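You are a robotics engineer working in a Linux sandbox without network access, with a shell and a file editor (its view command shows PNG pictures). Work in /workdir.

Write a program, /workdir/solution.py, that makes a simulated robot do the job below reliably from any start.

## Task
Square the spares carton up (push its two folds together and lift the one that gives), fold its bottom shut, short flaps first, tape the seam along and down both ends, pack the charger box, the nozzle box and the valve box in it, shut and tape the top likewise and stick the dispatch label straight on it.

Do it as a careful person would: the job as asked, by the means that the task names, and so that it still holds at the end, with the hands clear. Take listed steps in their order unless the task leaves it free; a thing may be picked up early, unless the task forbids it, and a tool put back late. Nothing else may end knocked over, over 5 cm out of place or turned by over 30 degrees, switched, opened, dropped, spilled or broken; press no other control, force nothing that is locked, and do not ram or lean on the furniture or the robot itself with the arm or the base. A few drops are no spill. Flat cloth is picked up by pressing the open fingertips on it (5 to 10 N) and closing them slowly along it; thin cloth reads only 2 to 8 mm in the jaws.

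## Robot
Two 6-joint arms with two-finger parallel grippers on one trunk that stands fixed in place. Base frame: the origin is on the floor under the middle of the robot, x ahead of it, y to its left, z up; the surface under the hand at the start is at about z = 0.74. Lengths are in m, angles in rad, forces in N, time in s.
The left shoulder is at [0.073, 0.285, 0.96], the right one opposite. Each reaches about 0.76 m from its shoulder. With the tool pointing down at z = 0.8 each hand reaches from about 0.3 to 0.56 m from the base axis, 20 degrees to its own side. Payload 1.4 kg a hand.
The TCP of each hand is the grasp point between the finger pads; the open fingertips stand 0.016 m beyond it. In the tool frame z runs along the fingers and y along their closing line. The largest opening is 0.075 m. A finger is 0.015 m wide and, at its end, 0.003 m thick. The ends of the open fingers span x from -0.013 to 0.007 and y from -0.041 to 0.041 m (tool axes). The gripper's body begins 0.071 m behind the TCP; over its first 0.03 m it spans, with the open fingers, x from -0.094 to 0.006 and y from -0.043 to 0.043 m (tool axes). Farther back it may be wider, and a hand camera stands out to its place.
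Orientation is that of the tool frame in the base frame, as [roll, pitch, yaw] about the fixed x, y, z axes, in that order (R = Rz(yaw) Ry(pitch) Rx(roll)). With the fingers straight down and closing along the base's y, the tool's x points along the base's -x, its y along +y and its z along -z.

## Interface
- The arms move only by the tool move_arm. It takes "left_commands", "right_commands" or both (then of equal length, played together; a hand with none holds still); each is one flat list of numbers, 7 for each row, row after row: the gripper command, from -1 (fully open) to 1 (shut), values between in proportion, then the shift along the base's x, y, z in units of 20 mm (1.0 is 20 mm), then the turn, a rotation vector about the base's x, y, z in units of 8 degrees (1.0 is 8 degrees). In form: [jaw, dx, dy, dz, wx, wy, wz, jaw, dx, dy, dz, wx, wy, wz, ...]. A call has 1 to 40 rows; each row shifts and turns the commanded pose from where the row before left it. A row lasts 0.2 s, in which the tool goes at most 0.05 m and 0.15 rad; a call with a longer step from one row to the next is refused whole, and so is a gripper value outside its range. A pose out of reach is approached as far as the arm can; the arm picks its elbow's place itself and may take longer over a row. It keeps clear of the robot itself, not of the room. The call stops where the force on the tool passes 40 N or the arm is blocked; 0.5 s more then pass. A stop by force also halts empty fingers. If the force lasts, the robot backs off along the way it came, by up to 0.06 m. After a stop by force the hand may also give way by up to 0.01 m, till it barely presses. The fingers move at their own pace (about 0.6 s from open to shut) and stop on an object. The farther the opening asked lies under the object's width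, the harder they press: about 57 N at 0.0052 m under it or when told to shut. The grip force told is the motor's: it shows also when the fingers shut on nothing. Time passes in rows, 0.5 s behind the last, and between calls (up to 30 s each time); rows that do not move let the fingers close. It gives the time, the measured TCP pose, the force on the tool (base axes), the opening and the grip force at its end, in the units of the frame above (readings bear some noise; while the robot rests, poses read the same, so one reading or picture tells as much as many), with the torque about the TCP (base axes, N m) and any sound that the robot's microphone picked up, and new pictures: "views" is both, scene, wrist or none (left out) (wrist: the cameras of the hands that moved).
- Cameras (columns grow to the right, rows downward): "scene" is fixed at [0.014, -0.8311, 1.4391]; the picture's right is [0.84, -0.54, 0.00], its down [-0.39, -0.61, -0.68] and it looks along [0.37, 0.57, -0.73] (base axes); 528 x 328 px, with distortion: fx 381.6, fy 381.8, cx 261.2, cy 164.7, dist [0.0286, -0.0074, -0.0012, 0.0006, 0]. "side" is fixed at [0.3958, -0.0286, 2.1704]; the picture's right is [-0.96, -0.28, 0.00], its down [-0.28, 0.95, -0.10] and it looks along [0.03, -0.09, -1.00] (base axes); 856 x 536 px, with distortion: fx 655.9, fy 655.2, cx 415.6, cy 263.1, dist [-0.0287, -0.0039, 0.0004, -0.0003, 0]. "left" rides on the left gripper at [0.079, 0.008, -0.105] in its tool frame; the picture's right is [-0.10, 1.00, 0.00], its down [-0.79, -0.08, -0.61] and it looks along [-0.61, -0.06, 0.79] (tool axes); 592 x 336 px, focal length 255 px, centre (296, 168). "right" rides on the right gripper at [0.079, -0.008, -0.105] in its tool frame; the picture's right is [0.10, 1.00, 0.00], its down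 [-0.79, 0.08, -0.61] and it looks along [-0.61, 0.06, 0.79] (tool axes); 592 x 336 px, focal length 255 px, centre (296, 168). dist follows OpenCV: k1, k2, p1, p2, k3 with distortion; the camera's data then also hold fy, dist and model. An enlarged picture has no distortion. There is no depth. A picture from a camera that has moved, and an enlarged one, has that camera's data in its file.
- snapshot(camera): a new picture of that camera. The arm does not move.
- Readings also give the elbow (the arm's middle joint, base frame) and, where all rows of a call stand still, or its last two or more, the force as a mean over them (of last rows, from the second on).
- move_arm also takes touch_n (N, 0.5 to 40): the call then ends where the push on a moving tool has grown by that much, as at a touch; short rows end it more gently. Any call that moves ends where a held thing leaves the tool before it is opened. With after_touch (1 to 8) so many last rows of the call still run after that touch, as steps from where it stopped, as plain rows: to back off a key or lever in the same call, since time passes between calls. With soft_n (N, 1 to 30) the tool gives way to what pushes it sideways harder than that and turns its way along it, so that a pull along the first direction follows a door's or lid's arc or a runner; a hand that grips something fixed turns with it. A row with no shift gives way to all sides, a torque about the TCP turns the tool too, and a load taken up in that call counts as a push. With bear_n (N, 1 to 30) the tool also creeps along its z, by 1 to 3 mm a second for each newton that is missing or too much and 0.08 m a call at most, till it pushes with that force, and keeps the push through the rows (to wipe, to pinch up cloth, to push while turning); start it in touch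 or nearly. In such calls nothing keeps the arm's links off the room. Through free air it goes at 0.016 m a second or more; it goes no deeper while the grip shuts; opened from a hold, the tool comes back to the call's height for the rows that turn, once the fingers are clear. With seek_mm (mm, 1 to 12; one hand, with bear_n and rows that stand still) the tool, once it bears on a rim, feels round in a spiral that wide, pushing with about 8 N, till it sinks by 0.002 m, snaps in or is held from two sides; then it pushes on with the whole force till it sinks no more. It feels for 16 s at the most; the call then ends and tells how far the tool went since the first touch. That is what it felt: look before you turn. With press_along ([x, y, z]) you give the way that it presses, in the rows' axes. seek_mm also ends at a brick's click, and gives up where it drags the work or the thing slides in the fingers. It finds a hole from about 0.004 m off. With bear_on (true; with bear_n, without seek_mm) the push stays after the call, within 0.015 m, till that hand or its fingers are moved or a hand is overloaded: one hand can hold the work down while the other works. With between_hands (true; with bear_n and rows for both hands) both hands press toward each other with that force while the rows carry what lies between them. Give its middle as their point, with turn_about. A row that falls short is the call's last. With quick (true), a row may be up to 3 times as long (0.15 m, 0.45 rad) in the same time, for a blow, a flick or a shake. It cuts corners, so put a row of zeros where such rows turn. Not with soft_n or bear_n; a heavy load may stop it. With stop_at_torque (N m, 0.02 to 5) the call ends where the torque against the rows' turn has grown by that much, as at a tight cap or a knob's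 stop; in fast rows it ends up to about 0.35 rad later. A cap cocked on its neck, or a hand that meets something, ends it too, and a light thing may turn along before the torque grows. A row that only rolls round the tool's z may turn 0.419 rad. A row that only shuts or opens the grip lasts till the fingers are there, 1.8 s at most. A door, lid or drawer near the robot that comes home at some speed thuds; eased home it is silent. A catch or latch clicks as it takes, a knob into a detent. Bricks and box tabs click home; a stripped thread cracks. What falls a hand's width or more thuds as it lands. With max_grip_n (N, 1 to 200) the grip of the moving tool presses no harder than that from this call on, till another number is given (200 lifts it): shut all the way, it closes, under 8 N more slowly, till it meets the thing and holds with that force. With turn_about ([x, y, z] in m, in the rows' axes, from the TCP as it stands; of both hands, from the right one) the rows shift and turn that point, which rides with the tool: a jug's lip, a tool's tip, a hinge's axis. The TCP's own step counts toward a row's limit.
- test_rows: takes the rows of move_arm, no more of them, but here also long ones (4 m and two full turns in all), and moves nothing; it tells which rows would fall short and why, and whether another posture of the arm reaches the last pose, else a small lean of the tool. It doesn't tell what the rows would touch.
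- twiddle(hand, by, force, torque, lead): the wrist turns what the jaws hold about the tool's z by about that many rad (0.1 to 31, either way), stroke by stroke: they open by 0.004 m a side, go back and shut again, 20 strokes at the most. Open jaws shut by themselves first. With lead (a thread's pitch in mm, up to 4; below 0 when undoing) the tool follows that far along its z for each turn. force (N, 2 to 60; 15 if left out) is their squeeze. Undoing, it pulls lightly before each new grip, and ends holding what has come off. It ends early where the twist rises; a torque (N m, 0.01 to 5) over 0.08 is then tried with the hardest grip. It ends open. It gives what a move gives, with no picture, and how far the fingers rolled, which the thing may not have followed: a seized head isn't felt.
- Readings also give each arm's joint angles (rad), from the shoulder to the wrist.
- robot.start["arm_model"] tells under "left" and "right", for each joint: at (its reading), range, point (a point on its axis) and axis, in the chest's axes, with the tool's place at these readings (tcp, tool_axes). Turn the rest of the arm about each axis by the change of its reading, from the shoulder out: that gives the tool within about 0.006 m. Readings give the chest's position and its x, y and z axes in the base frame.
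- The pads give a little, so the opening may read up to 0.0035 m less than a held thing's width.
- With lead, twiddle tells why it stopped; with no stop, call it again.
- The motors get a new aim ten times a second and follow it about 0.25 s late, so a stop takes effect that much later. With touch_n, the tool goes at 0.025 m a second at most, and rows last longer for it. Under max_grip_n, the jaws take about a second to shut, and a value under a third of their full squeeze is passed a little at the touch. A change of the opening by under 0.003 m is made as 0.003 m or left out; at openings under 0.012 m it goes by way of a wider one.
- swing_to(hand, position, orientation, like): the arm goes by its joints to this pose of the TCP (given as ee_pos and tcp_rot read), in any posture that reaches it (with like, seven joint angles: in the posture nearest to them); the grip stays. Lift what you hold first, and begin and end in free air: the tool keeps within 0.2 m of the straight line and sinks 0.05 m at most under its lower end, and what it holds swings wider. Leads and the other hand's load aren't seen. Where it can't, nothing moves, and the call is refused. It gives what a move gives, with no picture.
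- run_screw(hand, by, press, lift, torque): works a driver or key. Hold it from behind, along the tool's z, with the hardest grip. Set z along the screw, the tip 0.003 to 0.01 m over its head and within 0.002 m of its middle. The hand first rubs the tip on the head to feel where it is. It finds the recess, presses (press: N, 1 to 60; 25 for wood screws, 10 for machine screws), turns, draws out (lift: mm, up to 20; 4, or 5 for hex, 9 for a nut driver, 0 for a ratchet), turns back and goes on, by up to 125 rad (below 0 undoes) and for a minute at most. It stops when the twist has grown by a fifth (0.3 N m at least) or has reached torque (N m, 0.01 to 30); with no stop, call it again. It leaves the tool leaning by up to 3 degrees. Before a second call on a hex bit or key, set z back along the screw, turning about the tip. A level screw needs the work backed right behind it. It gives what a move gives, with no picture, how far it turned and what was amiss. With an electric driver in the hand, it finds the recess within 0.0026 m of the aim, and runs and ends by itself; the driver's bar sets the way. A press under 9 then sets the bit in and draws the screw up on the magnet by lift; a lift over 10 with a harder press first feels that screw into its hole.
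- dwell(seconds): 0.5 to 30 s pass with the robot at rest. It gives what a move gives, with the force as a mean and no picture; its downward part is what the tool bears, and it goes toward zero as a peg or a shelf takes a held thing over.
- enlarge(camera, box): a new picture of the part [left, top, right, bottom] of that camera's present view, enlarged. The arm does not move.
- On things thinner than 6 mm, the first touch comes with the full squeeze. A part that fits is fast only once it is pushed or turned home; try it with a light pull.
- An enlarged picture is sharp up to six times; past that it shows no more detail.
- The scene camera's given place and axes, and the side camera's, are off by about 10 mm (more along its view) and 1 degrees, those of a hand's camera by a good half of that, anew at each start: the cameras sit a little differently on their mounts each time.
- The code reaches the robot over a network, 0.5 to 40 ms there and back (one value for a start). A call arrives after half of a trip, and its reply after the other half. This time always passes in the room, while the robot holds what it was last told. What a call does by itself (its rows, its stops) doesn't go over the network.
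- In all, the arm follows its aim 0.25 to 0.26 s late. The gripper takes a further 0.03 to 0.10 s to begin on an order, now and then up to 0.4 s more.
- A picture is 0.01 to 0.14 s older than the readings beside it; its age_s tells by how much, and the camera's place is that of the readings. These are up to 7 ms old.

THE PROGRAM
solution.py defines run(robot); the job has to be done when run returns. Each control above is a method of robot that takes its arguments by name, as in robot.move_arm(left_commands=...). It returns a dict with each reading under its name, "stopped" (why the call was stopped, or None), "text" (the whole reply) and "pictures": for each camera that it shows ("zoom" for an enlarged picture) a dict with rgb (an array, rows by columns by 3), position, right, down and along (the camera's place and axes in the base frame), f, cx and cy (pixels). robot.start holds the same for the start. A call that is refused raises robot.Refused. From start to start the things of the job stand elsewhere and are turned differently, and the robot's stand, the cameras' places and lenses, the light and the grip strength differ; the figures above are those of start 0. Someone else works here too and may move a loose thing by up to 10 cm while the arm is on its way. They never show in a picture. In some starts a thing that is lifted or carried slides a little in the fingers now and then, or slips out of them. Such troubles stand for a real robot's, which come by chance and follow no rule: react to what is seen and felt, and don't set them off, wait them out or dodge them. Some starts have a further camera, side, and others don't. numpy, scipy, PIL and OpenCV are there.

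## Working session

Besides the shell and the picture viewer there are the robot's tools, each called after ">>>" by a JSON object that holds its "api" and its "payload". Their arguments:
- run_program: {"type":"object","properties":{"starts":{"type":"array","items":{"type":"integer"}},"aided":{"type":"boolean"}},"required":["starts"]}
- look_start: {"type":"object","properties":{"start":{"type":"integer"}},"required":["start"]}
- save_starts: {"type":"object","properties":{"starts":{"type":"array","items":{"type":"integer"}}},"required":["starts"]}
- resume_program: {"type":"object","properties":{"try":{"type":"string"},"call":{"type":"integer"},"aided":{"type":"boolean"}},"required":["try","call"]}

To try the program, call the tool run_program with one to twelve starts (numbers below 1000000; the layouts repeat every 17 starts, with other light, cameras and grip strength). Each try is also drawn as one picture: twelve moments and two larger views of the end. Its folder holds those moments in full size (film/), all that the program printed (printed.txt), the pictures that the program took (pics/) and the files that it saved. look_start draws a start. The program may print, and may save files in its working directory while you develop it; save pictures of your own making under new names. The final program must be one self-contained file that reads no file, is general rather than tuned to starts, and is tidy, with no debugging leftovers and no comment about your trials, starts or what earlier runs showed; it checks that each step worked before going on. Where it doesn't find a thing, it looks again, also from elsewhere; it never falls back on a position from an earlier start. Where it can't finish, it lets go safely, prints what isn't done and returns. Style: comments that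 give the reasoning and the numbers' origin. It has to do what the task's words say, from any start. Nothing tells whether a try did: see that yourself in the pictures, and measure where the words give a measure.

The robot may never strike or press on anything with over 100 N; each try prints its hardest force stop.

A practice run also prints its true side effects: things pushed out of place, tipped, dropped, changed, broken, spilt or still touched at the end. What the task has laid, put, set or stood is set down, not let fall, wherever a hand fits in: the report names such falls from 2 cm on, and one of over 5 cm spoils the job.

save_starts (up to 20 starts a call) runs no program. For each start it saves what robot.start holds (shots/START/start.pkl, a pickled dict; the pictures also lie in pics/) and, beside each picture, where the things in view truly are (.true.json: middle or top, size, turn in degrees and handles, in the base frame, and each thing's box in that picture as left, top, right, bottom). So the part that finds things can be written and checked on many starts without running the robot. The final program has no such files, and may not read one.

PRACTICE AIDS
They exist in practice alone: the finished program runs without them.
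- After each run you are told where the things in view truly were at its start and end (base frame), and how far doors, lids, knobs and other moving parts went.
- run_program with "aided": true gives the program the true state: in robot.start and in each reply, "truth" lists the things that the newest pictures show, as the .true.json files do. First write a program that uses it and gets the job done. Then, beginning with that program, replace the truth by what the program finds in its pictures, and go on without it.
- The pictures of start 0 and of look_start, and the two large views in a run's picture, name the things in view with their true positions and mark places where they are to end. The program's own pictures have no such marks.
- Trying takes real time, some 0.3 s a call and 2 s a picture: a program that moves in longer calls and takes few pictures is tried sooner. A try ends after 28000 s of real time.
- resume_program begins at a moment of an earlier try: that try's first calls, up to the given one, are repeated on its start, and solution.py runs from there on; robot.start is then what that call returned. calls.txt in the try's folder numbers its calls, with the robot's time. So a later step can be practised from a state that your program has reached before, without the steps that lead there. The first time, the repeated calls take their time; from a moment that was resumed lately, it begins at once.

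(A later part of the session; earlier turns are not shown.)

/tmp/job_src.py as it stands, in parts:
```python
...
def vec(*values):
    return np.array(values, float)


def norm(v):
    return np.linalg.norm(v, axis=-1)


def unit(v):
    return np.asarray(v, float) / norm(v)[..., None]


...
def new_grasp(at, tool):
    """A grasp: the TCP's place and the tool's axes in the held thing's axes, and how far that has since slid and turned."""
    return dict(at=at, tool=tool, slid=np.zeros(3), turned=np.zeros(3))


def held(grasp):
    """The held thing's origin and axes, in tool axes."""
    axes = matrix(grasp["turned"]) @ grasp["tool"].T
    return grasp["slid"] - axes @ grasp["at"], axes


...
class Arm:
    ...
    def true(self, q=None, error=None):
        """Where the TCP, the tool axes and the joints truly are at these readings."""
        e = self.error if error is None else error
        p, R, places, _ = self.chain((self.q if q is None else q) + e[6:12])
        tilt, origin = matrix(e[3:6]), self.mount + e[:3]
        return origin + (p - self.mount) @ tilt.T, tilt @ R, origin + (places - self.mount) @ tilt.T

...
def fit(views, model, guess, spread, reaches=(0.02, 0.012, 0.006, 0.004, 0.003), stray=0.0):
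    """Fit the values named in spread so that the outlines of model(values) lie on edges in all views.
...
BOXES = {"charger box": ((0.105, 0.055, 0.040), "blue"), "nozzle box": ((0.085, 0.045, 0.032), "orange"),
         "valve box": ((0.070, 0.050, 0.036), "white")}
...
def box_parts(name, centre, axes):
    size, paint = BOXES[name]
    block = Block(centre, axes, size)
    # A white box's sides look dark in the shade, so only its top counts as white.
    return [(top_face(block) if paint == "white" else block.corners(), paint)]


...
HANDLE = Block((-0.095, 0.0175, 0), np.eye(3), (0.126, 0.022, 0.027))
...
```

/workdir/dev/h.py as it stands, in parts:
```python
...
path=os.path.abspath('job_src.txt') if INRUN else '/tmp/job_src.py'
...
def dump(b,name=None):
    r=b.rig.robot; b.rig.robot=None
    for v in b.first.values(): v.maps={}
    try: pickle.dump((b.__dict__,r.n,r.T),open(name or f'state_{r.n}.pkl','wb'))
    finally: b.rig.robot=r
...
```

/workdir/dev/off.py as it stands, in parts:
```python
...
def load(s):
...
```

```bash
cd /workdir; sed -n 1,200p dev/h.py | cut -c1-220 | head -150; ls dev
```

```text
"""dev harness: builds src/*.py into the module job, logs, pickles"""
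import os
os.environ.setdefault('OPENBLAS_NUM_THREADS','1'); os.environ.setdefault('OMP_NUM_THREADS','1')
import sys,glob,pickle,time,types,json,traceback,hashlib
SRC=''.join(open(f).read() for f in sorted(glob.glob('/workdir/src/*.py')))
INRUN='/runs/' in os.getcwd()
path=os.path.abspath('job_src.txt') if INRUN else '/tmp/job_src.py'
open(path,'w').write(SRC)
job=types.ModuleType('job'); sys.modules['job']=job; exec(compile(SRC,path,'exec'),job.__dict__)
from job import *
cv2.setNumThreads(1)
np.set_printoptions(precision=3,suppress=True,linewidth=220,legacy='1.25')
Top=[c for c in job.__dict__.values() if isinstance(c,type) and issubclass(c,Bench)][-1]
def things(r): return {t['name'].replace('spares carton','c'):t for t in r.get('truth') or []}
VERBOSE=[0]; DEV=[]
class Dev:
    """wraps the robot: counts calls, keeps the truth, logs"""
    def __init__(s,robot,n=0):
        s.robot=robot; s.start=robot.start; s.Refused=robot.Refused; s.n=n; s.T=things(robot.start); s.fresh=set(s.T); s.t=robot.start.get('time_s',0); s.f=open('log.txt','w') if INRUN else sys.stdout; s.last=robot.start
    def log(s,*a): print(f'[{s.n} {s.t:.0f}s]',*a,file=s.f); s.f.flush()
    def __getattr__(s,name):
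        def call(**k):
            r=getattr(s.robot,name)(**k); s.n+=1; s.t=r.get('time_s',s.t); s.last=r
            if name in('snapshot','enlarge'): t=things(r); s.T.update(t); s.fresh=set(t)
            x=[l[:90] for l in r['text'].split('\n') if l.lower().startswith(('heard','sound'))]+[l[:5]+l[l.find('(row'):][:110] for l in r['text'].split('\n') if 'out of reach' in l]
            if VERBOSE[0] and name=='move_arm': s.log([l for l in r['text'].split('\n') if not l.startswith(('left_','right_','time_s','chest'))])
            if x: s.log('  ',x)
            return r
        return call
def dump(b,name=None):
    r=b.rig.robot; b.rig.robot=None
    for v in b.first.values(): v.maps={}
    try: pickle.dump((b.__dict__,r.n,r.T),open(name or f'state_{r.n}.pkl','wb'))
    finally: b.rig.robot=r
def old(b):
    c=b.things['carton']; [b.__dict__.setdefault(k,v) for k,v in dict(first_box=.03,fallen=set(),hidden={},whim=0.,stuck=0,rubbed=False,label=None,packed=[],taped=0,maybe=[],gun_home=None,gun_left=None,taken=None).items(
    if 'table_edges' not in b.__dict__: b.table_edges=np.array([[-1.,0,b.table_edge],[0,1,-.4]])
    if 'gains' not in b.__dict__:
        b.gains={k:np.ones(3) for k in b.errors}
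        for v in b.first.values(): v.gains=b.gains
    if 'rests' in c: r=c.pop('rests'); c.update(lying=r=='lying',sealed=r=='base')
def restore(robot,name):
    D,n,T=pickle.load(open(name if name[0]=='/' else '/workdir/runs/'+name,'rb')); b=Top.__new__(Top); b.__dict__.update(D)
    [a.__dict__.setdefault('unsure',False) for a in b.arms.values()]
    old(b); d=Dev(robot,n); d.T=dict(T,**d.T); b.rig.robot=d; b.rig.read(robot.start); return b,d
def begin(robot):
    """a bench after its survey, from the cache if this start was surveyed before"""
    d=Dev(robot); b=Top(d); f='/workdir/dev/cache/'+hashlib.md5(np.round(robot.start['pictures']['scene']['position'],4).tobytes()).hexdigest()[:8]+'.pkl'
    if os.path.exists(f):
        b.things,e,b.table_edges,T=pickle.load(open(f,'rb')); b.unseen=[]; old(b); d.T=dict(T,**d.T)
        for k in e: b.errors[k][:]=e[k]
    else:
        b.survey(); pickle.dump((b.things,b.errors,b.table_edges,d.T),open(f,'wb')); d.log(compare(b,d.T),b.spot())
    return b,d
def felt(self):
    """The force that the tool exerts, from how far the joints stay behind their command."""
    torque = (self.solve(*self.command)[0] - self.q - self.sag(self.q)) * STIFFNESS
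    doubt = LAG * STIFFNESS * vec(1, 2, 2, 1, 1, 1)
    return np.linalg.lstsq(self.levers(self.q, self.point) / doubt[:, None], torque / doubt, rcond=None)[0]
Arm.felt=felt
JLOG=[]
_call=Rig.call
def call(r,control,**k):
    o=_call(r,control,**k)
    if control=='move_arm' and INRUN:
        for a in r.arms.values():
            if a.name+'_commands' in k: JLOG.append((r.robot.n,a.name,a.solve(*a.command)[0],a.q,a.aim,a.drift.copy(),a.bias.copy(),a.push,a.weight,sys._getframe(2).f_code.co_name))
        if len(JLOG)%20<2: pickle.dump(JLOG,open('joints.pkl','wb'))
    return o
Rig.call=call
def cstr(T,fresh=None):
    g=lambda n:(T['c '+n]['now'] if 'c '+n in T and (fresh is None or 'c '+n in fresh) else None)
    f=lambda v:'-' if v is None else '%.0f'%v if abs(v)>9 or abs(v)<1 else '%.1f'%v
    t=T.get('c') if fresh is None or 'c' in fresh else None
    sh=[v for v in(g('left wall'),g('right wall')) if v is not None]
    o='sh '+f(sh[0] if sh else None)
    for e in('bottom','top'): o+=' %s '%e[0]+','.join(f(g(f'{k} {e} flap')) for k in('left','right','front','back'))
    if t: o+=' wall(%.3f,%.3f,%.3f) yaw %.0f tilt %.0f'%(*t['centre'],t['yaw'],t['tilt'])
    return o
def note(b,*a,truth=True):
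    d=b.rig.robot; o=''
    if a[0]=='DONE' and INRUN: dump(b)
    if truth and INRUN and d.start.get('truth') is not None:
        d.snapshot(camera='side' if 'side' in b.first else 'scene'); o=cstr(d.T,d.fresh)
    d.log(*[round(x,3) if isinstance(x,float) else x for x in a],'|',o,'|',*['%s miss%s felt%s'%(h[0],np.round(r.miss()*1e3).astype(int),np.round(r.felt()).astype(int)) for h,r in b.arms.items() if r.push.any()])
Bench.note=note
def vstr(f): return ' '.join('%s %s'%(k,('%.3f' if k in'xy' else '%.0f')%v) for k,v in f.items() if isinstance(v,(int,float)) and v)+' (%.2f %d)'%(getattr(f,'support',0),getattr(f,'count',0))
_refit=Bench.refit
def refit(b,name,views,*a,**k):
    old=b.things[name]; ok=_refit(b,name,views,*a,**k); f=b.things[name]; d=b.rig.robot; who=sys._getframe(1).f_code.co_name
    if who=='glance' and (name!=sys._getframe(1).f_locals['target']) and np.hypot(f['x']-old['x'],f['y']-old['y'])<.008: return ok
    d.log(who,name,vstr(f) if ok else 'NOT FOUND','|',cstr(d.T,d.fresh) if name=='carton' else compare(b,d.T,name))
    if INRUN:
        for v in views: v.maps={}
        pickle.dump((name,old,f,views,d.T),open(f'fit_{d.n}{name[0]}.pkl','wb'))
    return ok
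Bench.refit=refit
def compare(b,T,only=None):
    o=[]
    for n,tn,dy,per in(('gun','red tape gun',0,360),('feeder','dispatch label',90,360),('leaflet','carton leaflet',90,360),('charger box',0,0,180),('nozzle box',0,0,180),('valve box',0,90,180)):
        t=T.get(tn or n); v=b.things.get(n)
        if only and n!=only: continue
        if t and v: o.append('%s %d,%d,%.0f(%.2f %d)'%(n[:3],(v['x']-t['centre'][0])*1e3,(v['y']-t['centre'][1])*1e3,wrap(v['yaw']-t['yaw']-dy,per),getattr(v,'support',0),getattr(v,'count',0)))
        elif not v: o.append(n[:3]+' MISSING')
    return ' '.join(o)
def steps(b,d,*names):
    """run steps, saving the state after each"""
    try:
        for n in names:
            getattr(b,n)() if isinstance(n,str) else n(); dump(b); d.log('DONE',n if isinstance(n,str) else '')
    finally: d.log('cpu %.0f'%time.process_time())
def why(b,hand,ways,*without,touched=(),beside=None):
    a=b.arms[hand]; o=[]
    for i,w in enumerate(ways):
        q,sp=a.joints(w); m=np.minimum(q-RANGE[:,0],RANGE[:,1]-q)-vec(0,0,0,0,.25,0); S=a.spheres(q,ways[0].jaw)
        body=np.delete(S,15+np.flatnonzero(hand_spheres(0)[:,2]>TIP-.04),axis=0)
        g={n:min(k.gap(S).min() for k in obstacle(n,v)) for n,v in b.things.items() if n not in without}
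        g.update(table=(body[:,2]-body[:,3]).min()-TABLE,self=sphere_gap(S[15:],S[:9]),body=min(k.gap(S[3:]).min() for k in BODY))
        if len(touched): g['touched']=min(k.gap(body).min() for k in touched)
        if beside: ot=b.arms[HANDS[hand=='left']]; bw=beside[min(i,len(beside)-1)]; g['arm']=sphere_gap(S,ot.spheres(ot.joints(bw)[0],beside[0].jaw))
        n=min(g,key=g.get); o.append('J%d %.2f%s %s %d'%(m.argmin()+1,m.min(),' reach %.3f'%sp if sp<.03 else '',n[:5],g[n]*1e3))
    return ' | '.join(o)

_init=Trouble.__init__
def tinit(s,*a):
    _init(s,*a)
    if DEV: DEV[-1].log('trouble:',str(a[0])[:150],[f'{f.name}:{f.lineno}' for f in traceback.extract_stack()[:-1] if 'job_src' in f.filename][-4:])
Trouble.__init__=tinit

SPLIT=[0]
_move=Rig.move
def move(r,speed=.1,swivel=35,rate=20,wait=0,**ways):
    n=max(len(w) if isinstance(w,list) else 1 for w in ways.values())
    if not SPLIT[0] or n==1: return _move(r,speed,swivel,rate,wait,**ways)
    ways={k:w if isinstance(w,list) else [w] for k,w in ways.items()}
    for i in range(n):
        _move(r,speed,swivel,rate,wait*(i==n-1),**{k:w[min(i,len(w)-1)] for k,w in ways.items()}); SPLIT[0].note('  .',i)
Rig.move=move

def note_gun(b,f,views,hand):
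    d=b.rig.robot; p,R,_=b.arms[hand].true(); o,a=held(f); n=min([n for n in ('red tape gun',*BOXES) if n in d.T],key=lambda n:norm(d.T[n]['centre']-p),default=None); t=d.T.get(n)
    d.log('held slid',np.round(f['slid']*1e3),'turned',np.round(np.degrees(f['turned'])),'(%.2f %d)'%(f.support,f.count),'| vs truth',np.round((p+R@o-t['centre'])*1e3) if t and n in d.fresh else '-')
    if INRUN:
        for v in views: v.maps={}
        pickle.dump((f,views,d.T),open(f'gun_{d.n}.pkl','wb'))
Bench.note_gun=note_gun
def note_crash(b,e):
    if not isinstance(e,Trouble): b.rig.robot.log('CRASH',traceback.format_exc()[-700:])
Bench.note_crash=note_crash
_att=Job.attempt
BE
G
J
L
M
P
R
S
T
U
V
W
__pycache__
anch.py
anch2.py
base.py
boxeval.py
boxshow.py
build.py
cache
cal.pkl
calfit.py
calfit2.py
camfit.py
crop.py
dry.py
e1.py
ed.py
edges.pkl
fake.py
fiterr.py
fitkin.py
flaptest.py
fric.py
fric2.py
fric3.py
full.py
geom.py
h.py
head.txt
kin.py
l
lay.py
layouts.py
lint.py
negeval.py
off.py
ortho.py
pr.py
rig2.py
sagfit.py
search1.py
search2.py
search3.py
search4.py
search5.py
search6.py
search7.py
sheet.py
showfit.py
showgun.py
sph.py
stubs.py
survey.py
t1.py
t2.py
tipdry.py
truths.pkl
truths17.pkl
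```

```bash
cd /workdir; sed -n 1,270p src/c_vision.py | sed -n '25,235p'
```

```text
    """One picture (without distortion), and the posture that the robot had in it."""

    def __init__(self, camera, picture, bench):
        self.camera, self.arms, self.errors, self.gains = camera, bench.arms, bench.errors, bench.gains
        self.rgb = np.asarray(picture["rgb"], np.uint8)
        self.size = np.array(self.rgb.shape[1::-1])
        self.f, self.middle = picture["f"], vec(picture["cx"], picture["cy"])
        self.postures = {name: (arm.q, arm.width) for name, arm in self.arms.items()}
        self.place = np.array(picture["position"], float)
        self.axes = Rotation.from_matrix(np.column_stack([picture[k] for k in ("right", "down", "along")])).as_matrix()
        if camera in HANDS:     # a hand's camera is kept in tool axes
            p, R = self.arms[camera].chain(self.arms[camera].q)[:2]
            self.place, self.axes = (self.place - p) @ R, R.T @ self.axes
        self.maps, self.screens = {}, []        # screens: the other things, which may hide what is sought

    def pose(self, error=None):
        e = self.errors[self.camera] if error is None else error
        place, axes = self.place + e[-6:-3], matrix(e[-3:]) @ self.axes
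        if self.camera in self.arms:
            p, R, _ = self.arms[self.camera].true(self.postures[self.camera][0], e)
            return p + R @ place, R @ axes
        return place, axes

    def project(self, points, pose=None):
        place, axes = pose or self.pose()
        local = (points - place) @ axes
        return self.middle + self.f * local[..., :2] / np.maximum(local[..., 2:], 1e-3)

    def paint(self, name):
        """How much each pixel looks like this paint, 0 to 1; "thing" is all that is not table."""
        if name == "thing":
            return 1 - self.paint("table")
        if name not in self.maps:
            # Where a colour has burnt out, its cast is lost too.
            rgb = np.float32(np.where(self.rgb < 250, np.minimum(self.rgb * self.gains[self.camera], 255), 255) / 255)
            hue, saturation, value = cv2.split(cv2.cvtColor(cv2.GaussianBlur(rgb, (0, 0), 0.7), cv2.COLOR_RGB2HSV))
            hue = (hue + 60) % 360 - 60
            (h0, h1), (s0, s1), v0 = PAINTS[name]
            self.maps[name] = (ramp(hue, h0, 6) * ramp(hue, h1, -6) * ramp(saturation, s0, 0.08)
                               * ramp(saturation, s1, -0.08) * ramp(value, v0, 0.08))
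        return self.maps[name]

    def sees(self, points, border=4):
        """Which points lie in the picture with nothing in front of them."""
        place, axes = pose = self.pose()
        if "robot" not in self.maps:
            u, v = np.meshgrid(*[np.arange(2, n + 4, 4) for n in self.size])
            rays = unit(np.dstack([(np.dstack([u, v]) - self.middle) / self.f, np.ones(u.shape)]) @ axes.T)
            spheres = np.vstack([self.arms[name].spheres(q, width, False) for name, (q, width) in self.postures.items()]
                                + [beads((-0.04, 0, 0.75), (-0.04, 0, 1.5), 0.05, 0.05, 14)])
            depth = np.full(u.shape, 9.0)
            for centre, radius in zip(spheres[:, :3] - place, spheres[:, 3] + 0.002):
                if norm(centre) > radius + 0.03:    # nearer than that is the camera's own stalk
                    depth[rays @ centre > np.sqrt(centre @ centre - radius ** 2)] = norm(centre) - radius
            if self.camera in self.arms:            # the rail of the fingers crosses the bottom of a hand's picture
                depth[(v > 252) & (np.abs(u - self.middle[0]) < 200)] = 0
            self.maps["robot"] = depth
        uv = self.project(points, pose)
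        cell = (np.clip(uv, 0, self.size - 1) // 4).astype(int)
        seen = ((uv > border) & (uv < self.size - 1 - border)).all(-1) & (self.maps["robot"][cell[..., 1], cell[..., 0]] > norm(points - place))
        return seen & ~np.any([block.hides(place, points) for block in self.screens], axis=0)

    def contrast(self, a, b):
        """How clearly an edge shows along the lines from a to b (rows of points), summed over those that are in view.
        Each counts from -0.4 (no edge) to 0.6."""
        if "slope" not in self.maps:
            shade = np.log(cv2.GaussianBlur(np.float32(self.rgb[..., 0]), (0, 0), 1.0) + 15)
            self.maps["slope"] = [cv2.Sobel(shade, -1, *order) / 8 for order in ((1, 0), (0, 1))]
        points = a[..., None, :] + np.linspace(0.06, 0.94, 16)[:, None] * (b - a)[..., None, :]
        uv = self.project(points)
        across = unit(uv[..., -1:, :] - uv[..., :1, :] + 1e-9)[..., ::-1] * vec(1, -1)
        slope = np.abs(sum(sample(m, uv) * across[..., k] for k, m in enumerate(self.maps["slope"])))
        return ((slope / (slope + 0.03) - 0.4) * self.sees(points)).sum(-1)

    def outline(self, parts):
        """Points along the visible outlines of parts [(corners, paint)], about 7 pixels apart.
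        Each is a mix of two corners (a row of weights), with its outward direction and its paint."""
        place = self.pose()[0]
        corners = np.vstack([c for c, _ in parts])
        cones, weights, normals, paints, first = [], [], [], [], 0
        for points, paint in parts:
            # The faces of the hull of a part and the camera that meet at the camera graze the part's outline.
            hull = ConvexHull(np.vstack([points, place]), qhull_options="QJ")
            grazing = (hull.simplices == len(points)).any(1)
            cones.append((hull.equations[grazing, :3], paint))
            for (i, j, _), normal in zip(np.sort(hull.simplices[grazing]), cones[-1][0]):
                count = min(int(self.f * norm(unit(points[i] - place) - unit(points[j] - place)) / 7 + 0.5), 30)
                mix = np.zeros((count, len(corners)))
                mix[:, first + i] = (np.arange(count) + 0.5) / max(count, 1)
                mix[:, first + j] = 1 - mix[:, first + i]
                weights += [mix]
                normals += [normal] * count
                paints += [paint] * count
            first += len(points)
        weights, normals, paints = np.vstack(weights), np.reshape(normals, (-1, 3)), np.array(paints, str)
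        points = weights @ corners
        keep = self.sees(points)
        for pixels in (1.5, 4):     # no other part of the same paint may lie just outside
            rays = unit(points - place) + normals * pixels / self.f
            for planes, paint in cones:
                keep &= ~((rays @ planes.T < 0).all(1) & (paints == paint))
        return weights[keep], normals[keep], paints[keep]

    def edges(self, uv, outward, paints, reach):
        """Seek the end of the paint within reach pixels of each point; gives how far out it lies, and whether it was found."""
        span = int(reach.max(initial=0)) + 4
        steps = np.arange(-span, span + 1)
        line = uv[:, None] + steps[:, None] * outward[:, None]
        amount = np.zeros(line.shape[:2])
        for paint in set(paints):
            amount[paints == paint] = sample(self.paint(paint), line[paints == paint], np.nan)
        inside = (amount[:, :-6] + amount[:, 1:-5] + amount[:, 2:-4]) / 3
        outside = (amount[:, 4:-2] + amount[:, 5:-1] + amount[:, 6:]) / 3
        drop, far = np.nan_to_num(inside - outside), np.abs(steps[3:-3]) / reach[:, None]
        best = np.argmax(np.where(far <= 1, drop - 0.3 * far, -9), 1)
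        found, offset = drop[np.arange(len(uv)), best] > 0.5, steps[3:-3][best].astype(float)
        # Finer than a pixel: the colour's share of the inside colour, summed across the edge.
        for _ in range(2):
            line = uv[:, None] + (offset[:, None] + np.arange(-2.5, 2.6, 0.5))[..., None] * outward[:, None]
            colour = np.stack([sample(self.rgb[..., k].astype(np.float32), line) for k in range(3)], -1)
            colour = colour - 0.8 * colour.mean(-1, keepdims=True)      # shadows hug edges, so brightness counts little
            colour = colour - colour[:, -2:].mean(1, keepdims=True)
            step = colour[:, :2].mean(1, keepdims=True)
            share = np.clip((colour * step).sum(-1) / ((step ** 2).sum(-1) + 1), 0, 1)
            offset += np.clip(share[:, 2:-2].sum(1) * 0.5 - 1.75, -1, 1)
        return offset, found


class Fit(dict):
    """Fitted values by name. Of the outline's points, seen are in view and count lie on an edge; support is their share.
    strays tells by how much each camera sees the thing off that place."""
    support, count, seen, strays = 0.0, 0, 0, {}

    def merit(self):
        return self.support * min(self.count, 150)


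def fit(views, model, guess, spread, reaches=(0.02, 0.012, 0.006, 0.004, 0.003), stray=0.0):
    """Fit the values named in spread so that the outlines of model(values) lie on edges in all views.
    A camera's name among them stands for that camera's errors. Each round seeks edges within its reach (m).
    With stray, each view may see the thing off its place by about that much."""
    guess = {**guess, **dict.fromkeys(views, np.zeros(3))}
    spread = {**spread, **dict.fromkeys(views if stray else (), np.full(3, stray))}
    sizes = [np.size(s) for s in spread.values()]
    names, scale = [name for name, size in zip(spread, sizes) for _ in range(size)], np.hstack(list(spread.values()))

    def unpack(x):
        changes = np.split(x * scale, np.cumsum(sizes)[:-1])
        return Fit({**guess, **{k: guess[k] + d.reshape(np.shape(guess[k])) for k, d in zip(spread, changes)}})

    def corners(values):
        return np.vstack([c for c, _ in model(values)])

    cameras = {view.camera for view in views}
    x = np.zeros(len(scale))
    for reach in reaches:
        values = unpack(x)
        parts, now = model(values), corners(values)
        nudged = [unpack(x + 0.01 * e) for e in np.eye(len(x))]
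        moves = {i: corners(nudged[i]) - now for i, name in enumerate(names) if name not in cameras and name not in views}
        rows, misses, ranges, seen = [np.zeros((0, len(x)))], [[]], [[]], 0
        for view in views:
            if view.camera in spread:
                view.errors[view.camera][:] = values[view.camera]
            pose = view.pose()
            weights, normals, paints = view.outline([(c + values[view], paint) for c, paint in parts])
            points = weights @ now + values[view]
            uv, outward = view.project(points, pose), unit((normals @ pose[1])[:, :2])
            pixels = np.clip(reach * view.f / norm(points - pose[0]), 2.5, 50)
            offset, found = view.edges(uv, outward, paints, pixels)
            weights, points, outward, uv, seen = weights[found], points[found], outward[found], uv[found], seen + len(found)
            row = np.zeros((len(uv), len(x)))
            for i, name in enumerate(names):
                if name in (view, view.camera) or i in moves:
                    shift = weights @ moves[i] if i in moves else nudged[i][view] - values[view]
                    after = view.project(points + shift, view.pose(nudged[i][name]) if name == view.camera else pose)
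                    row[:, i] = ((after - uv) * outward).sum(1) / 0.01
            rows.append(row), misses.append(offset[found]), ranges.append(pixels[found])
        J, miss, slack = np.vstack(rows), np.hstack(misses), np.hstack(ranges) / 4
        step = np.zeros(len(x))
        for widen in (4, 2, 1, 1):
            # Points far off count less. Neighbours share their errors, so one counts as 3 pixels unsure.
            weight = 1 / (9 + slack ** 2) / (1 + ((miss - J @ step) / (slack * widen)) ** 2)
            step = np.linalg.solve(J.T @ (J * weight[:, None]) + np.eye(len(x)), J.T @ (miss * weight) - x)
        x = x + step
    result = unpack(x)
    result.count = int((np.abs(miss - J @ step) < np.maximum(3.5 * slack - 0.7, 1.5)).sum())
    result.support, result.seen, result.strays = result.count / max(seen, 1), seen, {view.camera: result.pop(view) for view in views}
    for camera in cameras & set(spread):
        views[0].errors[camera][:] = result[camera]
    return result


def search(views, model, guess, span, twist, step=0.012):
    """The x, y and yaw within span and twist of guess at which the model's paint best fills its outline and ends there."""
    parts, middle = model(guess), vec(guess["x"], guess["y"], 0)
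    shifts = np.stack(np.meshgrid(*[np.arange(-span, span + 1e-6, step)] * 2, [0]), -1).reshape(-1, 1, 3)
    turns = np.arange(-twist, twist + 1, 5)
    scores = np.zeros((len(turns), len(shifts)))
    for view in views:
        weights, normals, paints = (a[::2] for a in view.outline(parts))
        points, pose = weights @ np.vstack([c for c, _ in parts]) - middle, view.pose()
        for i, angle in enumerate(turns):
            for out in vec(-2, -0.8, 0.8, 2) * step:
                uv = view.project(middle + shifts + (points + out * normals) @ turn(Z, angle).T, pose)
                for paint in set(paints):
                    scores[i] -= np.sign(out) * sample(view.paint(paint), uv[:, paints == paint], 0.3).sum(1) / max(len(points), 20)
    i, j = np.unravel_index(scores.argmax(), scores.shape)
    return dict(guess, x=guess["x"] + shifts[j, 0, 0], y=guess["y"] + shifts[j, 0, 1], yaw=guess["yaw"] + turns[i])
```

```bash
cd /workdir; ls runs/*/gun_*.pkl | wc -l; ls runs/*/gun_*.pkl | cut -d/ -f2 | sort | uniq -c | awk '{printf "%s:%s ",$2,$1}'; cat dev/showgun.py; python - <<'E'
import sys; sys.path.insert(0,'/workdir/dev')
from h import *
f,views,T=pickle.load(open('runs/097_start50/gun_1140.pkl','rb'))
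print(T['red tape gun']); print([v.camera for v in views]); print(f)
f,views,T=pickle.load(open('runs/097_start42/gun_746.pkl','rb'))
print(T['valve box']); print([v.camera for v in views]); print(f)
E
```

```text
381
063_start13:2 065_start13:2 066_start13:3 069_start13:4 074_start13:6 076_start13:3 080_start1:9 080_start5:4 084_start0:7 084_start2:10 084_start3:15 084_start6:10 085_start0:3 085_start10:10 085_start4:14 085_start7:4 085_start8:9 085_start9:11 089_start7:3 091_start0:9 091_start11:10 091_start12:9 091_start14:2 091_start5:10 091_start7:11 092_start14:2 093_start20:11 093_start25:7 093_start29:10 093_start31:9 093_start32:6 093_start33:8 096_start23:10 096_start24:14 096_start36:16 096_start38:11 096_start42:5 096_start50:3 097_start17:11 097_start22:10 097_start24:18 097_start28:3 097_start30:9 097_start36:13 097_start42:10 097_start50:15 import sys; sys.path.insert(0,'/workdir/dev')
from off import *
ims=[]
for a in sys.argv[1:]:
    f,views,T=pickle.load(open('/workdir/runs/'+a+'.pkl','rb')); v=views[0]; p,R,_=v.arms['right'].true(v.postures['right'][0]); o,ax=held(f)
    ims+=[draw(v,gun_parts(p+R@o,R@ax)) for v in views]
sheet(ims,3,480)
{'name': 'red tape gun', 'centre': [0.465, -0.376, 1.054], 'size': [0.307, 0.125, 0.058], 'yaw': 17.0, 'tilt': 121, 'foot_top_z': [0.908, 1.2], 'handles': [[0.413, -0.374, 1.134]]}
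['right', 'scene', 'side']
{'at': array([-0.049,  0.018,  0.002]), 'tool': array([[1., 0., 0.],
       [0., 1., 0.],
       [0., 0., 1.]]), 'slid': array([ 0.003, -0.   ,  0.009]), 'turned': array([ 0.003, -0.295,  0.   ])}
{'name': 'valve box', 'centre': [0.353, -0.231, 0.98], 'size': [0.05, 0.07, 0.036], 'yaw': 27.0, 'tilt': 2, 'foot_top_z': [0.961, 1.0]}
['right', 'scene', 'side']
{'at': array([0.   , 0.   , 0.006]), 'tool': array([[-0.99 ,  0.   ,  0.139],
       [ 0.   ,  1.   ,  0.   ],
       [-0.139,  0.   , -0.99 ]]), 'slid': array([ 0.01 , -0.   ,  0.011]), 'turned': array([0.   , 0.381, 0.001])}
```

```bash
cd /workdir; cat > dev/heldeval.py <<'E'
import sys; sys.path.insert(0,'/workdir/dev')
from h import *
import re
out=[]
fs=sorted(f for f in glob.glob('/workdir/runs/09[1-7]*/gun_*.pkl'))
part=int(sys.argv[1])
for fn in fs[part::2]:
    try: f,views,T=pickle.load(open(fn,'rb'))
    except Exception as e: continue
    hand=views[0].camera; arm=views[0].arms[hand]; p,R,_=arm.true(views[0].postures[hand][0])
    names=[n for n in ('red tape gun',*BOXES) if n in T]
    if not names: continue
    n='red tape gun' if abs(f['at'][1]-.0175)<1e-4 else min([k for k in names if k in BOXES],key=lambda n:norm(T[n]['centre']-p))
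    t=T.get(n)
    if not t or norm(t['centre']-p)>.12: continue
    parts=gun_parts if 'gun' in n else (lambda c,a:box_parts(n,c,a))
    g=new_grasp(f['at'],f['tool'])
    def model(v):
        o,a=held(v); return parts(p+R@o,R@a)
    spread = dict(slid=vec(0.015, 0.001, 0.008), turned=vec(0.02, 0.15, 0.02))
    starts=[(0,0,0),(.02,0,0),(.04,0,0),(-.02,0,0),(0,.015,0),(0,0,-18),(0,0,18),(0,0,-32),(0,0,32),(0,.015,-18),(0,.015,18)]
    res=[]
    for dx,dz,a in starts:
        r=fit(views,model,dict(g,slid=vec(dx,0,dz),turned=Y*np.radians(a)),spread)
        o,ax=held(r); c=p+R@o; A=R@ax
        tilt=np.degrees(np.arccos(np.clip(A[2,2]*(-1 if 'gun' in n else 1),-1,1)))
        if 'gun' in n:
            hd=unit(np.array(t['handles'][0])-t['centre']); e=np.degrees(np.arccos(np.clip(unit(A@HANDLE.centre)@hd,-1,1)))
        else: e=abs(tilt-t['tilt'])
        res.append((r.support,r.count,r['slid'],np.degrees(r['turned'][1]),c-t['centre'],e))
    out.append((fn.split('runs/')[1],n,len(views),starts,res))
pickle.dump(out,open(f'/tmp/held{part}.pkl','wb'))
E
time (python dev/heldeval.py 0 & python dev/heldeval.py 1; wait)
```

```text
real	1m41.307s
user	3m15.354s
sys	0m2.019s
```

```bash
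cd /workdir; cat > dev/heldshow.py <<'E'
import pickle,numpy as np,collections
np.set_printoptions(precision=0,suppress=True,linewidth=200,legacy='1.25')
O=sorted(pickle.load(open('/tmp/held0.pkl','rb'))+pickle.load(open('/tmp/held1.pkl','rb')),key=lambda o:(o[0].split('/')[0],int(o[0].split('_')[-1][:-4])))
print(len(O),collections.Counter(o[1] for o in O))
for fn,n,nv,starts,res in O:
    m=[r[0]*min(r[1],150) for r in res]; old=int(np.argmax(m[:4])); new=int(np.argmax(m))
    big=lambda r:abs(r[3])>7 or abs(r[2][0])>.012 or abs(r[2][2])>.012 or r[5]>7
    if big(res[old]) or big(res[new]) or big(res[0]):
        print(fn[:-4].replace('_start','_').replace('gun_',''),n[:3],nv,' | '.join('%s %.2f %d s%d,%d t%d e%d %s'%(k,r[0],r[1],r[2][0]*1e3,r[2][2]*1e3,r[3],r[5],'%d,%d,%d'%tuple(r[4]*1e3)) for k,r in (('0',res[0]),('old%d'%old,res[old]),('new%d'%new,res[new]))))
E
python dev/heldshow.py
```

```text
252 Counter({'red tape gun': 157, 'charger box': 35, 'nozzle box': 33, 'valve box': 27})
091_0/996 red 3 0 0.90 210 s12,-2 t-2 e1 17,4,1 | old0 0.90 210 s12,-2 t-2 e1 17,4,1 | new6 0.90 212 s12,-2 t-2 e1 17,4,1
091_11/762 val 3 0 0.52 23 s-1,7 t0 e9 -1,2,-2 | old1 0.54 25 s12,-9 t0 e9 -10,21,2 | new1 0.54 25 s12,-9 t0 e9 -10,21,2
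091_5/971 red 3 0 0.64 136 s12,-2 t-4 e3 4,8,-1 | old0 0.64 136 s12,-2 t-4 e3 4,8,-1 | new0 0.64 136 s12,-2 t-4 e3 4,8,-1
091_5/1026 red 2 0 0.62 139 s12,-3 t-5 e1 6,10,4 | old2 0.62 141 s13,-3 t-5 e2 6,10,4 | new9 0.63 144 s12,-3 t-5 e2 6,10,4
091_7/494 red 3 0 0.52 137 s8,-13 t-5 e2 14,7,0 | old0 0.52 137 s8,-13 t-5 e2 14,7,0 | new5 0.53 138 s8,-13 t-6 e3 14,7,0
091_7/543 red 3 0 0.54 134 s2,-8 t-9 e7 16,4,5 | old0 0.54 134 s2,-8 t-9 e7 16,4,5 | new5 0.56 138 s2,-9 t-10 e7 16,4,5
091_7/753 cha 3 0 0.53 62 s-6,8 t-10 e24 1,5,1 | old3 0.62 65 s-8,15 t-24 e10 1,6,-10 | new7 0.75 83 s0,10 t-34 e0 0,3,-4
091_7/1114 red 3 0 0.58 148 s4,-13 t-1 e1 14,5,-1 | old2 0.59 149 s5,-13 t-1 e1 14,5,-1 | new2 0.59 149 s5,-13 t-1 e1 14,5,-1
091_7/1121 red 3 0 0.57 147 s5,-13 t-1 e2 15,3,0 | old3 0.57 148 s5,-13 t-1 e2 15,3,0 | new6 0.57 149 s5,-13 t-1 e2 15,3,0
092_14/292 red 3 0 0.52 104 s43,-6 t13 e4 -4,-9,-12 | old2 0.81 138 s49,-8 t16 e1 0,-5,-7 | new4 0.80 142 s48,-8 t15 e1 -1,-6,-7
093_20/737 val 3 0 0.58 32 s-6,5 t3 e0 7,3,0 | old0 0.58 32 s-6,5 t3 e0 7,3,0 | new7 0.65 39 s0,-1 t-31 e27 2,4,2
093_25/596 red 3 0 0.65 193 s13,-7 t0 e2 7,8,4 | old2 0.65 195 s13,-7 t0 e2 7,8,4 | new2 0.65 195 s13,-7 t0 e2 7,8,4
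093_25/753 val 3 0 0.41 25 s-3,2 t-8 e7 8,-2,0 | old0 0.41 25 s-3,2 t-8 e7 8,-2,0 | new0 0.41 25 s-3,2 t-8 e7 8,-2,0
093_25/786 val 3 0 0.67 41 s12,11 t17 e14 8,-11,-7 | old0 0.67 41 s12,11 t17 e14 8,-11,-7 | new0 0.67 41 s12,11 t17 e14 8,-11,-7
093_29/774 val 3 0 0.45 25 s10,-4 t0 e10 -5,3,0 | old0 0.45 25 s10,-4 t0 e10 -5,3,0 | new0 0.45 25 s10,-4 t0 e10 -5,3,0
093_32/593 cha 3 0 0.66 61 s7,27 t-1 e0 0,-6,-2 | old0 0.66 61 s7,27 t-1 e0 0,-6,-2 | new9 0.68 64 s7,27 t-1 e1 0,-6,-3
093_32/625 noz 3 0 0.40 27 s-11,3 t-1 e1 15,-5,19 | old3 0.50 36 s-4,-3 t7 e7 5,-4,20 | new3 0.50 36 s-4,-3 t7 e7 5,-4,20
093_33/917 cha 3 0 0.34 27 s2,11 t-3 e1 0,3,-1 | old0 0.34 27 s2,11 t-3 e1 0,3,-1 | new8 0.33 29 s-13,10 t23 e20 10,0,8
096_38/648 noz 3 0 0.49 38 s8,-1 t0 e0 -5,0,-4 | old0 0.49 38 s8,-1 t0 e0 -5,0,-4 | new6 0.56 48 s-7,-2 t24 e23 2,-2,6
097_17/789 val 3 0 0.58 22 s1,0 t8 e7 14,-1,0 | old1 0.59 43 s22,-2 t-18 e17 6,13,-4 | new1 0.59 43 s22,-2 t-18 e17 6,13,-4
097_24/1026 val 3 0 0.49 40 s3,5 t18 e14 11,-2,-1 | old1 0.59 51 s13,5 t-14 e17 14,-8,-1 | new1 0.59 51 s13,5 t-14 e17 14,-8,-1
097_24/1041 val 3 0 0.47 20 s-3,15 t16 e0 6,5,-6 | old1 0.53 35 s15,10 t-1 e7 19,-6,-4 | new4 0.55 36 s14,11 t-1 e7 19,-6,-5
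097_24/1092 val 3 0 0.30 20 s2,0 t-3 e1 5,-2,-2 | old0 0.30 20 s2,0 t-3 e1 5,-2,-2 | new9 0.37 18 s-5,9 t-9 e4 13,-7,-9
097_24/1125 val 3 0 0.61 49 s0,3 t-12 e1 6,-4,0 | old0 0.61 49 s0,3 t-12 e1 6,-4,0 | new0 0.61 49 s0,3 t-12 e1 6,-4,0
097_30/784 val 3 0 0.50 19 s-3,2 t6 e5 1,-10,1 | old1 0.53 31 s23,-3 t-21 e21 -8,9,-7 | new1 0.53 31 s23,-3 t-21 e21 -8,9,-7
097_42/712 val 3 0 0.38 22 s-2,-3 t-7 e7 5,2,0 | old3 0.40 22 s-2,-2 t-7 e7 6,2,0 | new5 0.42 23 s-4,-3 t-10 e11 7,1,1
097_42/746 val 3 0 0.69 40 s-1,3 t-2 e0 1,0,-3 | old1 0.68 41 s10,11 t21 e20 -4,12,-11 | new9 0.71 42 s-2,1 t-7 e4 2,0,-1
097_50/516 red 3 0 0.52 126 s1,1 t-14 e1 6,5,-2 | old0 0.52 126 s1,1 t-14 e1 6,5,-2 | new0 0.52 126 s1,1 t-14 e1 6,5,-2
097_50/523 red 3 0 0.64 133 s1,3 t-14 e2 7,7,-1 | old2 0.65 136 s1,3 t-14 e2 7,7,-2 | new2 0.65 136 s1,3 t-14 e2 7,7,-2
097_50/584 red 3 0 0.64 181 s2,10 t-8 e6 6,12,0 | old2 0.65 181 s2,10 t-8 e6 6,12,1 | new2 0.65 181 s2,10 t-8 e6 6,12,1
097_50/669 cha 3 0 0.35 31 s4,9 t-1 e5 -1,6,-3 | old0 0.35 31 s4,9 t-1 e5 -1,6,-3 | new6 0.38 35 s5,9 t20 e14 -3,6,-2
097_50/774 noz 3 0 0.31 22 s2,0 t0 e0 0,5,0 | old3 0.39 27 s-11,-18 t13 e13 -4,7,21 | new3 0.39 27 s-11,-18 t13 e13 -4,7,21
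097_50/1140 red 3 0 0.23 53 s4,7 t-15 e14 -15,0,-13 | old1 0.24 54 s3,9 t-16 e12 -11,0,-11 | new7 0.53 127 s-2,17 t-29 e0 5,5,-2
097_50/1146 red 3 0 0.29 65 s4,6 t-16 e13 -13,3,-11 | old0 0.29 65 s4,6 t-16 e13 -13,3,-11 | new7 0.54 127 s-1,17 t-29 e1 6,6,-2
097_50/1323 red 3 0 0.67 150 s0,25 t-16 e5 6,10,-2 | old1 0.68 152 s0,25 t-16 e5 6,10,-2 | new1 0.68 152 s0,25 t-16 e5 6,10,-2
```

```bash
cd /workdir; for s in 42 17 30 22 36 50; do echo == $s; grep -E "\] (box|relay|take|down|open|inside|held) " runs/097_start$s/log.txt | sed -E 's/\| sh [0-9]+ b [^ ]+ t [^ ]+//; s/wall\(.*tilt [0-9]+//' | awk '/box /{p=1} p' | cut -c1-140 | awk '/box valve/{p=1} p' | head -14; done
```

```text
== 42
[696 1076s] box valve box right [ 0.045 16.    -1.     4.     0.   ] (180, 12) 0.294 |  |
[696 1076s] relay 0.465 -0.03 -40 (180, 0) 1 |  |
[705 1092s] take [-0.  0. -0.]   |
[712 1104s] held slid [-3. -1. -2.] turned [-0. -7. -0.] (0.40 22) | vs truth [6. 3. 0.]
[716 1108s] down [-0.002  0.008 -0.002]   | l miss[-2  8 -2] felt[ 0 -1 -4]
[719 1111s] open [-0.003  0.008 -0.   ]   |
[727 1120s] box right [0.033 8.    1.    4.    0.   ] (0, 0) 0.652 |  |
[736 1138s] take [-0.001  0.001 -0.001]   |
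[746 1149s] held slid [10. -0. 11.] turned [ 0. 22.  0.] (0.68 41) | vs truth [ -4.  12. -12.]
[750 1157s] down [ 0.024 -0.013  0.011]   | r miss[ 24 -13  11] felt[ -2   3 -10]
[753 1159s] open [ 0.028 -0.016  0.013]   |
[756 1165s] inside valve box 0.86920506 |  |
[834 1241s] take flap far 50 (-0.06, 80, -1) 1.0 |  | r miss[ 1 -7 -7] felt[ 0  1 -4]
[884 1288s] take flap near 45 (-0.104, 40, -1) 1.0 |  |
== 17
[770 1144s] box valve box right [ 0.05 24.    1.    4.    0.  ] (180, 0) 1.0 |  |
[779 1164s] take [0.001 0.001 0.002]   |
[789 1176s] held slid [22.  0. -3.] turned [  0. -18.   0.] (0.59 43) | vs truth [ 7. 14. -5.]
[793 1184s] down [ 0.019 -0.004  0.007]   | r miss[19 -4  7] felt[-2  1 -6]
[796 1186s] open [ 0.022 -0.003  0.009]   |
[799 1193s] inside valve box 1.6626647 |  |
[878 1268s] take flap far 60 (-0.09, 70, -1) 0.887 |  | r miss[-3 -4 -4] felt[ 0  1 -4]
[933 1319s] take flap near 45 (-0.09, 40, -1) 1.0 |  |
[1023 1422s] held slid [-0. -2. -3.] turned [-0. -2. -1.] (0.60 137) | vs truth [16. -0. -6.]
[1030 1430s] held slid [ 1. -1. -3.] turned [-1. -1. -1.] (0.61 140) | vs truth [15. -0. -6.]
[1080 1502s] held slid [ 1. -2. -3.] turned [-1. -0. -2.] (0.89 210) | vs truth [14.  5.  4.]
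== 30
[765 1091s] box valve box right [ 0.045 32.     1.     4.     0.   ] (180, 0) 1.0 |  |
[774 1109s] take [0.003 0.001 0.002]   |
[784 1123s] held slid [23. -0. -3.] turned [  0. -22.   0.] (0.53 31) | vs truth [-9. 10. -8.]
[788 1132s] down [-0.006  0.003 -0.008]   | r miss[-6  3 -8] felt[0 0 0]
[791 1134s] open [-0.008  0.005 -0.011]   |
[794 1141s] inside valve box 1.3247083 |  |
[873 1219s] take flap far 60 (-0.09, 70, -1) 0.779 |  | r miss[  3 -12  -8] felt[ 0  2 -5]
[928 1270s] take flap near 45 (-0.09, 40, -1) 1.0 |  |
[1017 1377s] held slid [-2. -2. -6.] turned [-0. -0. -0.] (0.61 168) | vs truth [-4. -1. -3.]
[1024 1384s] held slid [-1. -1. -5.] turned [-0. -0. -1.] (0.63 173) | vs truth [-6. -3. -3.]
[1076 1457s] held slid [-2. -1. -6.] turned [ 0. -1. -1.] (0.58 162) | vs truth [-4.  3.  4.]
== 22
[725 1031s] box valve box left [ 0.057 56.     1.    10.     0.   ] (0, 0) 1.0 |  |
[734 1048s] take [ 0. -0.  0.]   |
[744 1059s] held slid [ 5. -0. -4.] turned [ 0.  0. -0.] (0.67 37) | vs truth [6. 2. 3.]
[748 1068s] down [-0.002  0.003 -0.008]   | l miss[-2  3 -8] felt[ 0  1 -3]
[751 1070s] open [-0.002  0.003 -0.006]   |
[755 1079s] inside valve box 1.5181162 |  |
[835 1166s] take flap far 60 (-0.104, 60, -1) 0.647 |  | r miss[-9  0 -5] felt[ 1  0 -3]
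[887 1215s] take flap near 45 (-0.09, 40, -1) 1.0 |  |
[975 1321s] held slid [-1. -2. -3.] turned [-0.  1. -1.] (0.62 177) | vs truth [ 3.  1. -5.]
[982 1328s] held slid [-2. -2. -4.] turned [-0.  0. -2.] (0.59 157) | vs truth [ 3.  1. -3.]
[1037 1403s] held slid [-1. -1. -6.] turned [ 0. -1. -1.] (0.58 152) | vs truth [4. 6. 5.]
== 36
[769 1096s] box valve box right [ 0.042 24.     1.     4.     0.   ] (180, 0) 1.0 |  |
[779 1117s] take [0.001 0.004 0.004]   |
[789 1131s] held slid [ 4. -0.  1.] turned [-0. -1.  0.] (0.61 30) | vs truth [-3.  6. -2.]
[793 1139s] down [-0.004 -0.001 -0.001]   | r miss[-4 -1 -1] felt[ 0  0 -4]
[796 1141s] open [-0.004 -0.001 -0.002]   |
[799 1148s] inside valve box 1.4388252 |  |
[879 1224s] take flap far 60 (-0.09, 70, -1) 0.702 |  | r miss[-11   1  -1] felt[ 1  0 -2]
[930 1272s] take flap near 45 (-0.09, 40, -1) 1.0 |  |
[1018 1377s] held slid [ 5. -2. -4.] turned [ 0. -0. -0.] (0.29 66) | vs truth [-2.  6. -7.]
[1025 1385s] held slid [ 6. -1. -6.] turned [-1. -1. -1.] (0.64 155) | vs truth [-2.  7. -4.]
[1064 1437s] held slid [ 1. -1.  2.] turned [-0. -0. -3.] (0.80 254) | vs truth [ 2.  8. -1.]
[1128 1517s] held slid [ 5. -1. -4.] turned [ 0. -0. -1.] (0.56 127) | vs truth [-2.  6. -7.]
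[1135 1524s] held slid [ 5. -1. -5.] turned [-0. -1. -1.] (0.64 156) | vs truth [-2.  8. -5.]
[1186 1596s] held slid [-0. -1.  2.] turned [-0. -1. -3.] (0.79 255) | vs truth [ 2.  7. -2.]
== 50
[844 1159s] box valve box right [ 0.042 32.     1.     4.     0.   ] (180, 0) 1.0 |  |
[853 1179s] take [ 0.001  0.001 -0.   ]   |
[863 1191s] held slid [ 5. -1. -2.] turned [-0. -1.  0.] (0.83 40) | vs truth [ 2.  1. -2.]
[867 1199s] down [-0.004  0.002 -0.003]   | r miss[-4  2 -3] felt[ 0  0 -3]
[870 1202s] open [-0.006  0.004 -0.005]   |
[873 1208s] inside valve box 1.8388374 |  |
[1000 1328s] take flap far 60 (-0.104, 70, -1) 0.999 |  | r miss[-2  1 -1] felt[ 0  0 -4]
[1052 1377s] take flap near 75 (-0.104, 80, -1) 0.441 |  |
[1140 1481s] held slid [ 3. -0.  9.] turned [  0. -17.   0.] (0.24 54) | vs truth [-12.   1. -12.]
[1146 1487s] held slid [4. 0. 7.] turned [  0. -17.  -0.] (0.29 65) | vs truth [-13.   3. -11.]
[1323 1740s] held slid [-0. -2. 26.] turned [  0. -17.  -3.] (0.68 152) | vs truth [ 7. 11. -3.]
[1350 1777s] take flap near 1 (-0.05, 40, -1) -0.217 |  |
[1407 1857s] held slid [-0. -1. -5.] turned [ 0. -0. -1.] (0.39 93) | vs truth [ 8.  5. -2.]
[1414 1865s] held slid [-0. -1. -6.] turned [-0. -1. -2.] (0.65 147) | vs truth [ 8.  6. -1.]
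```

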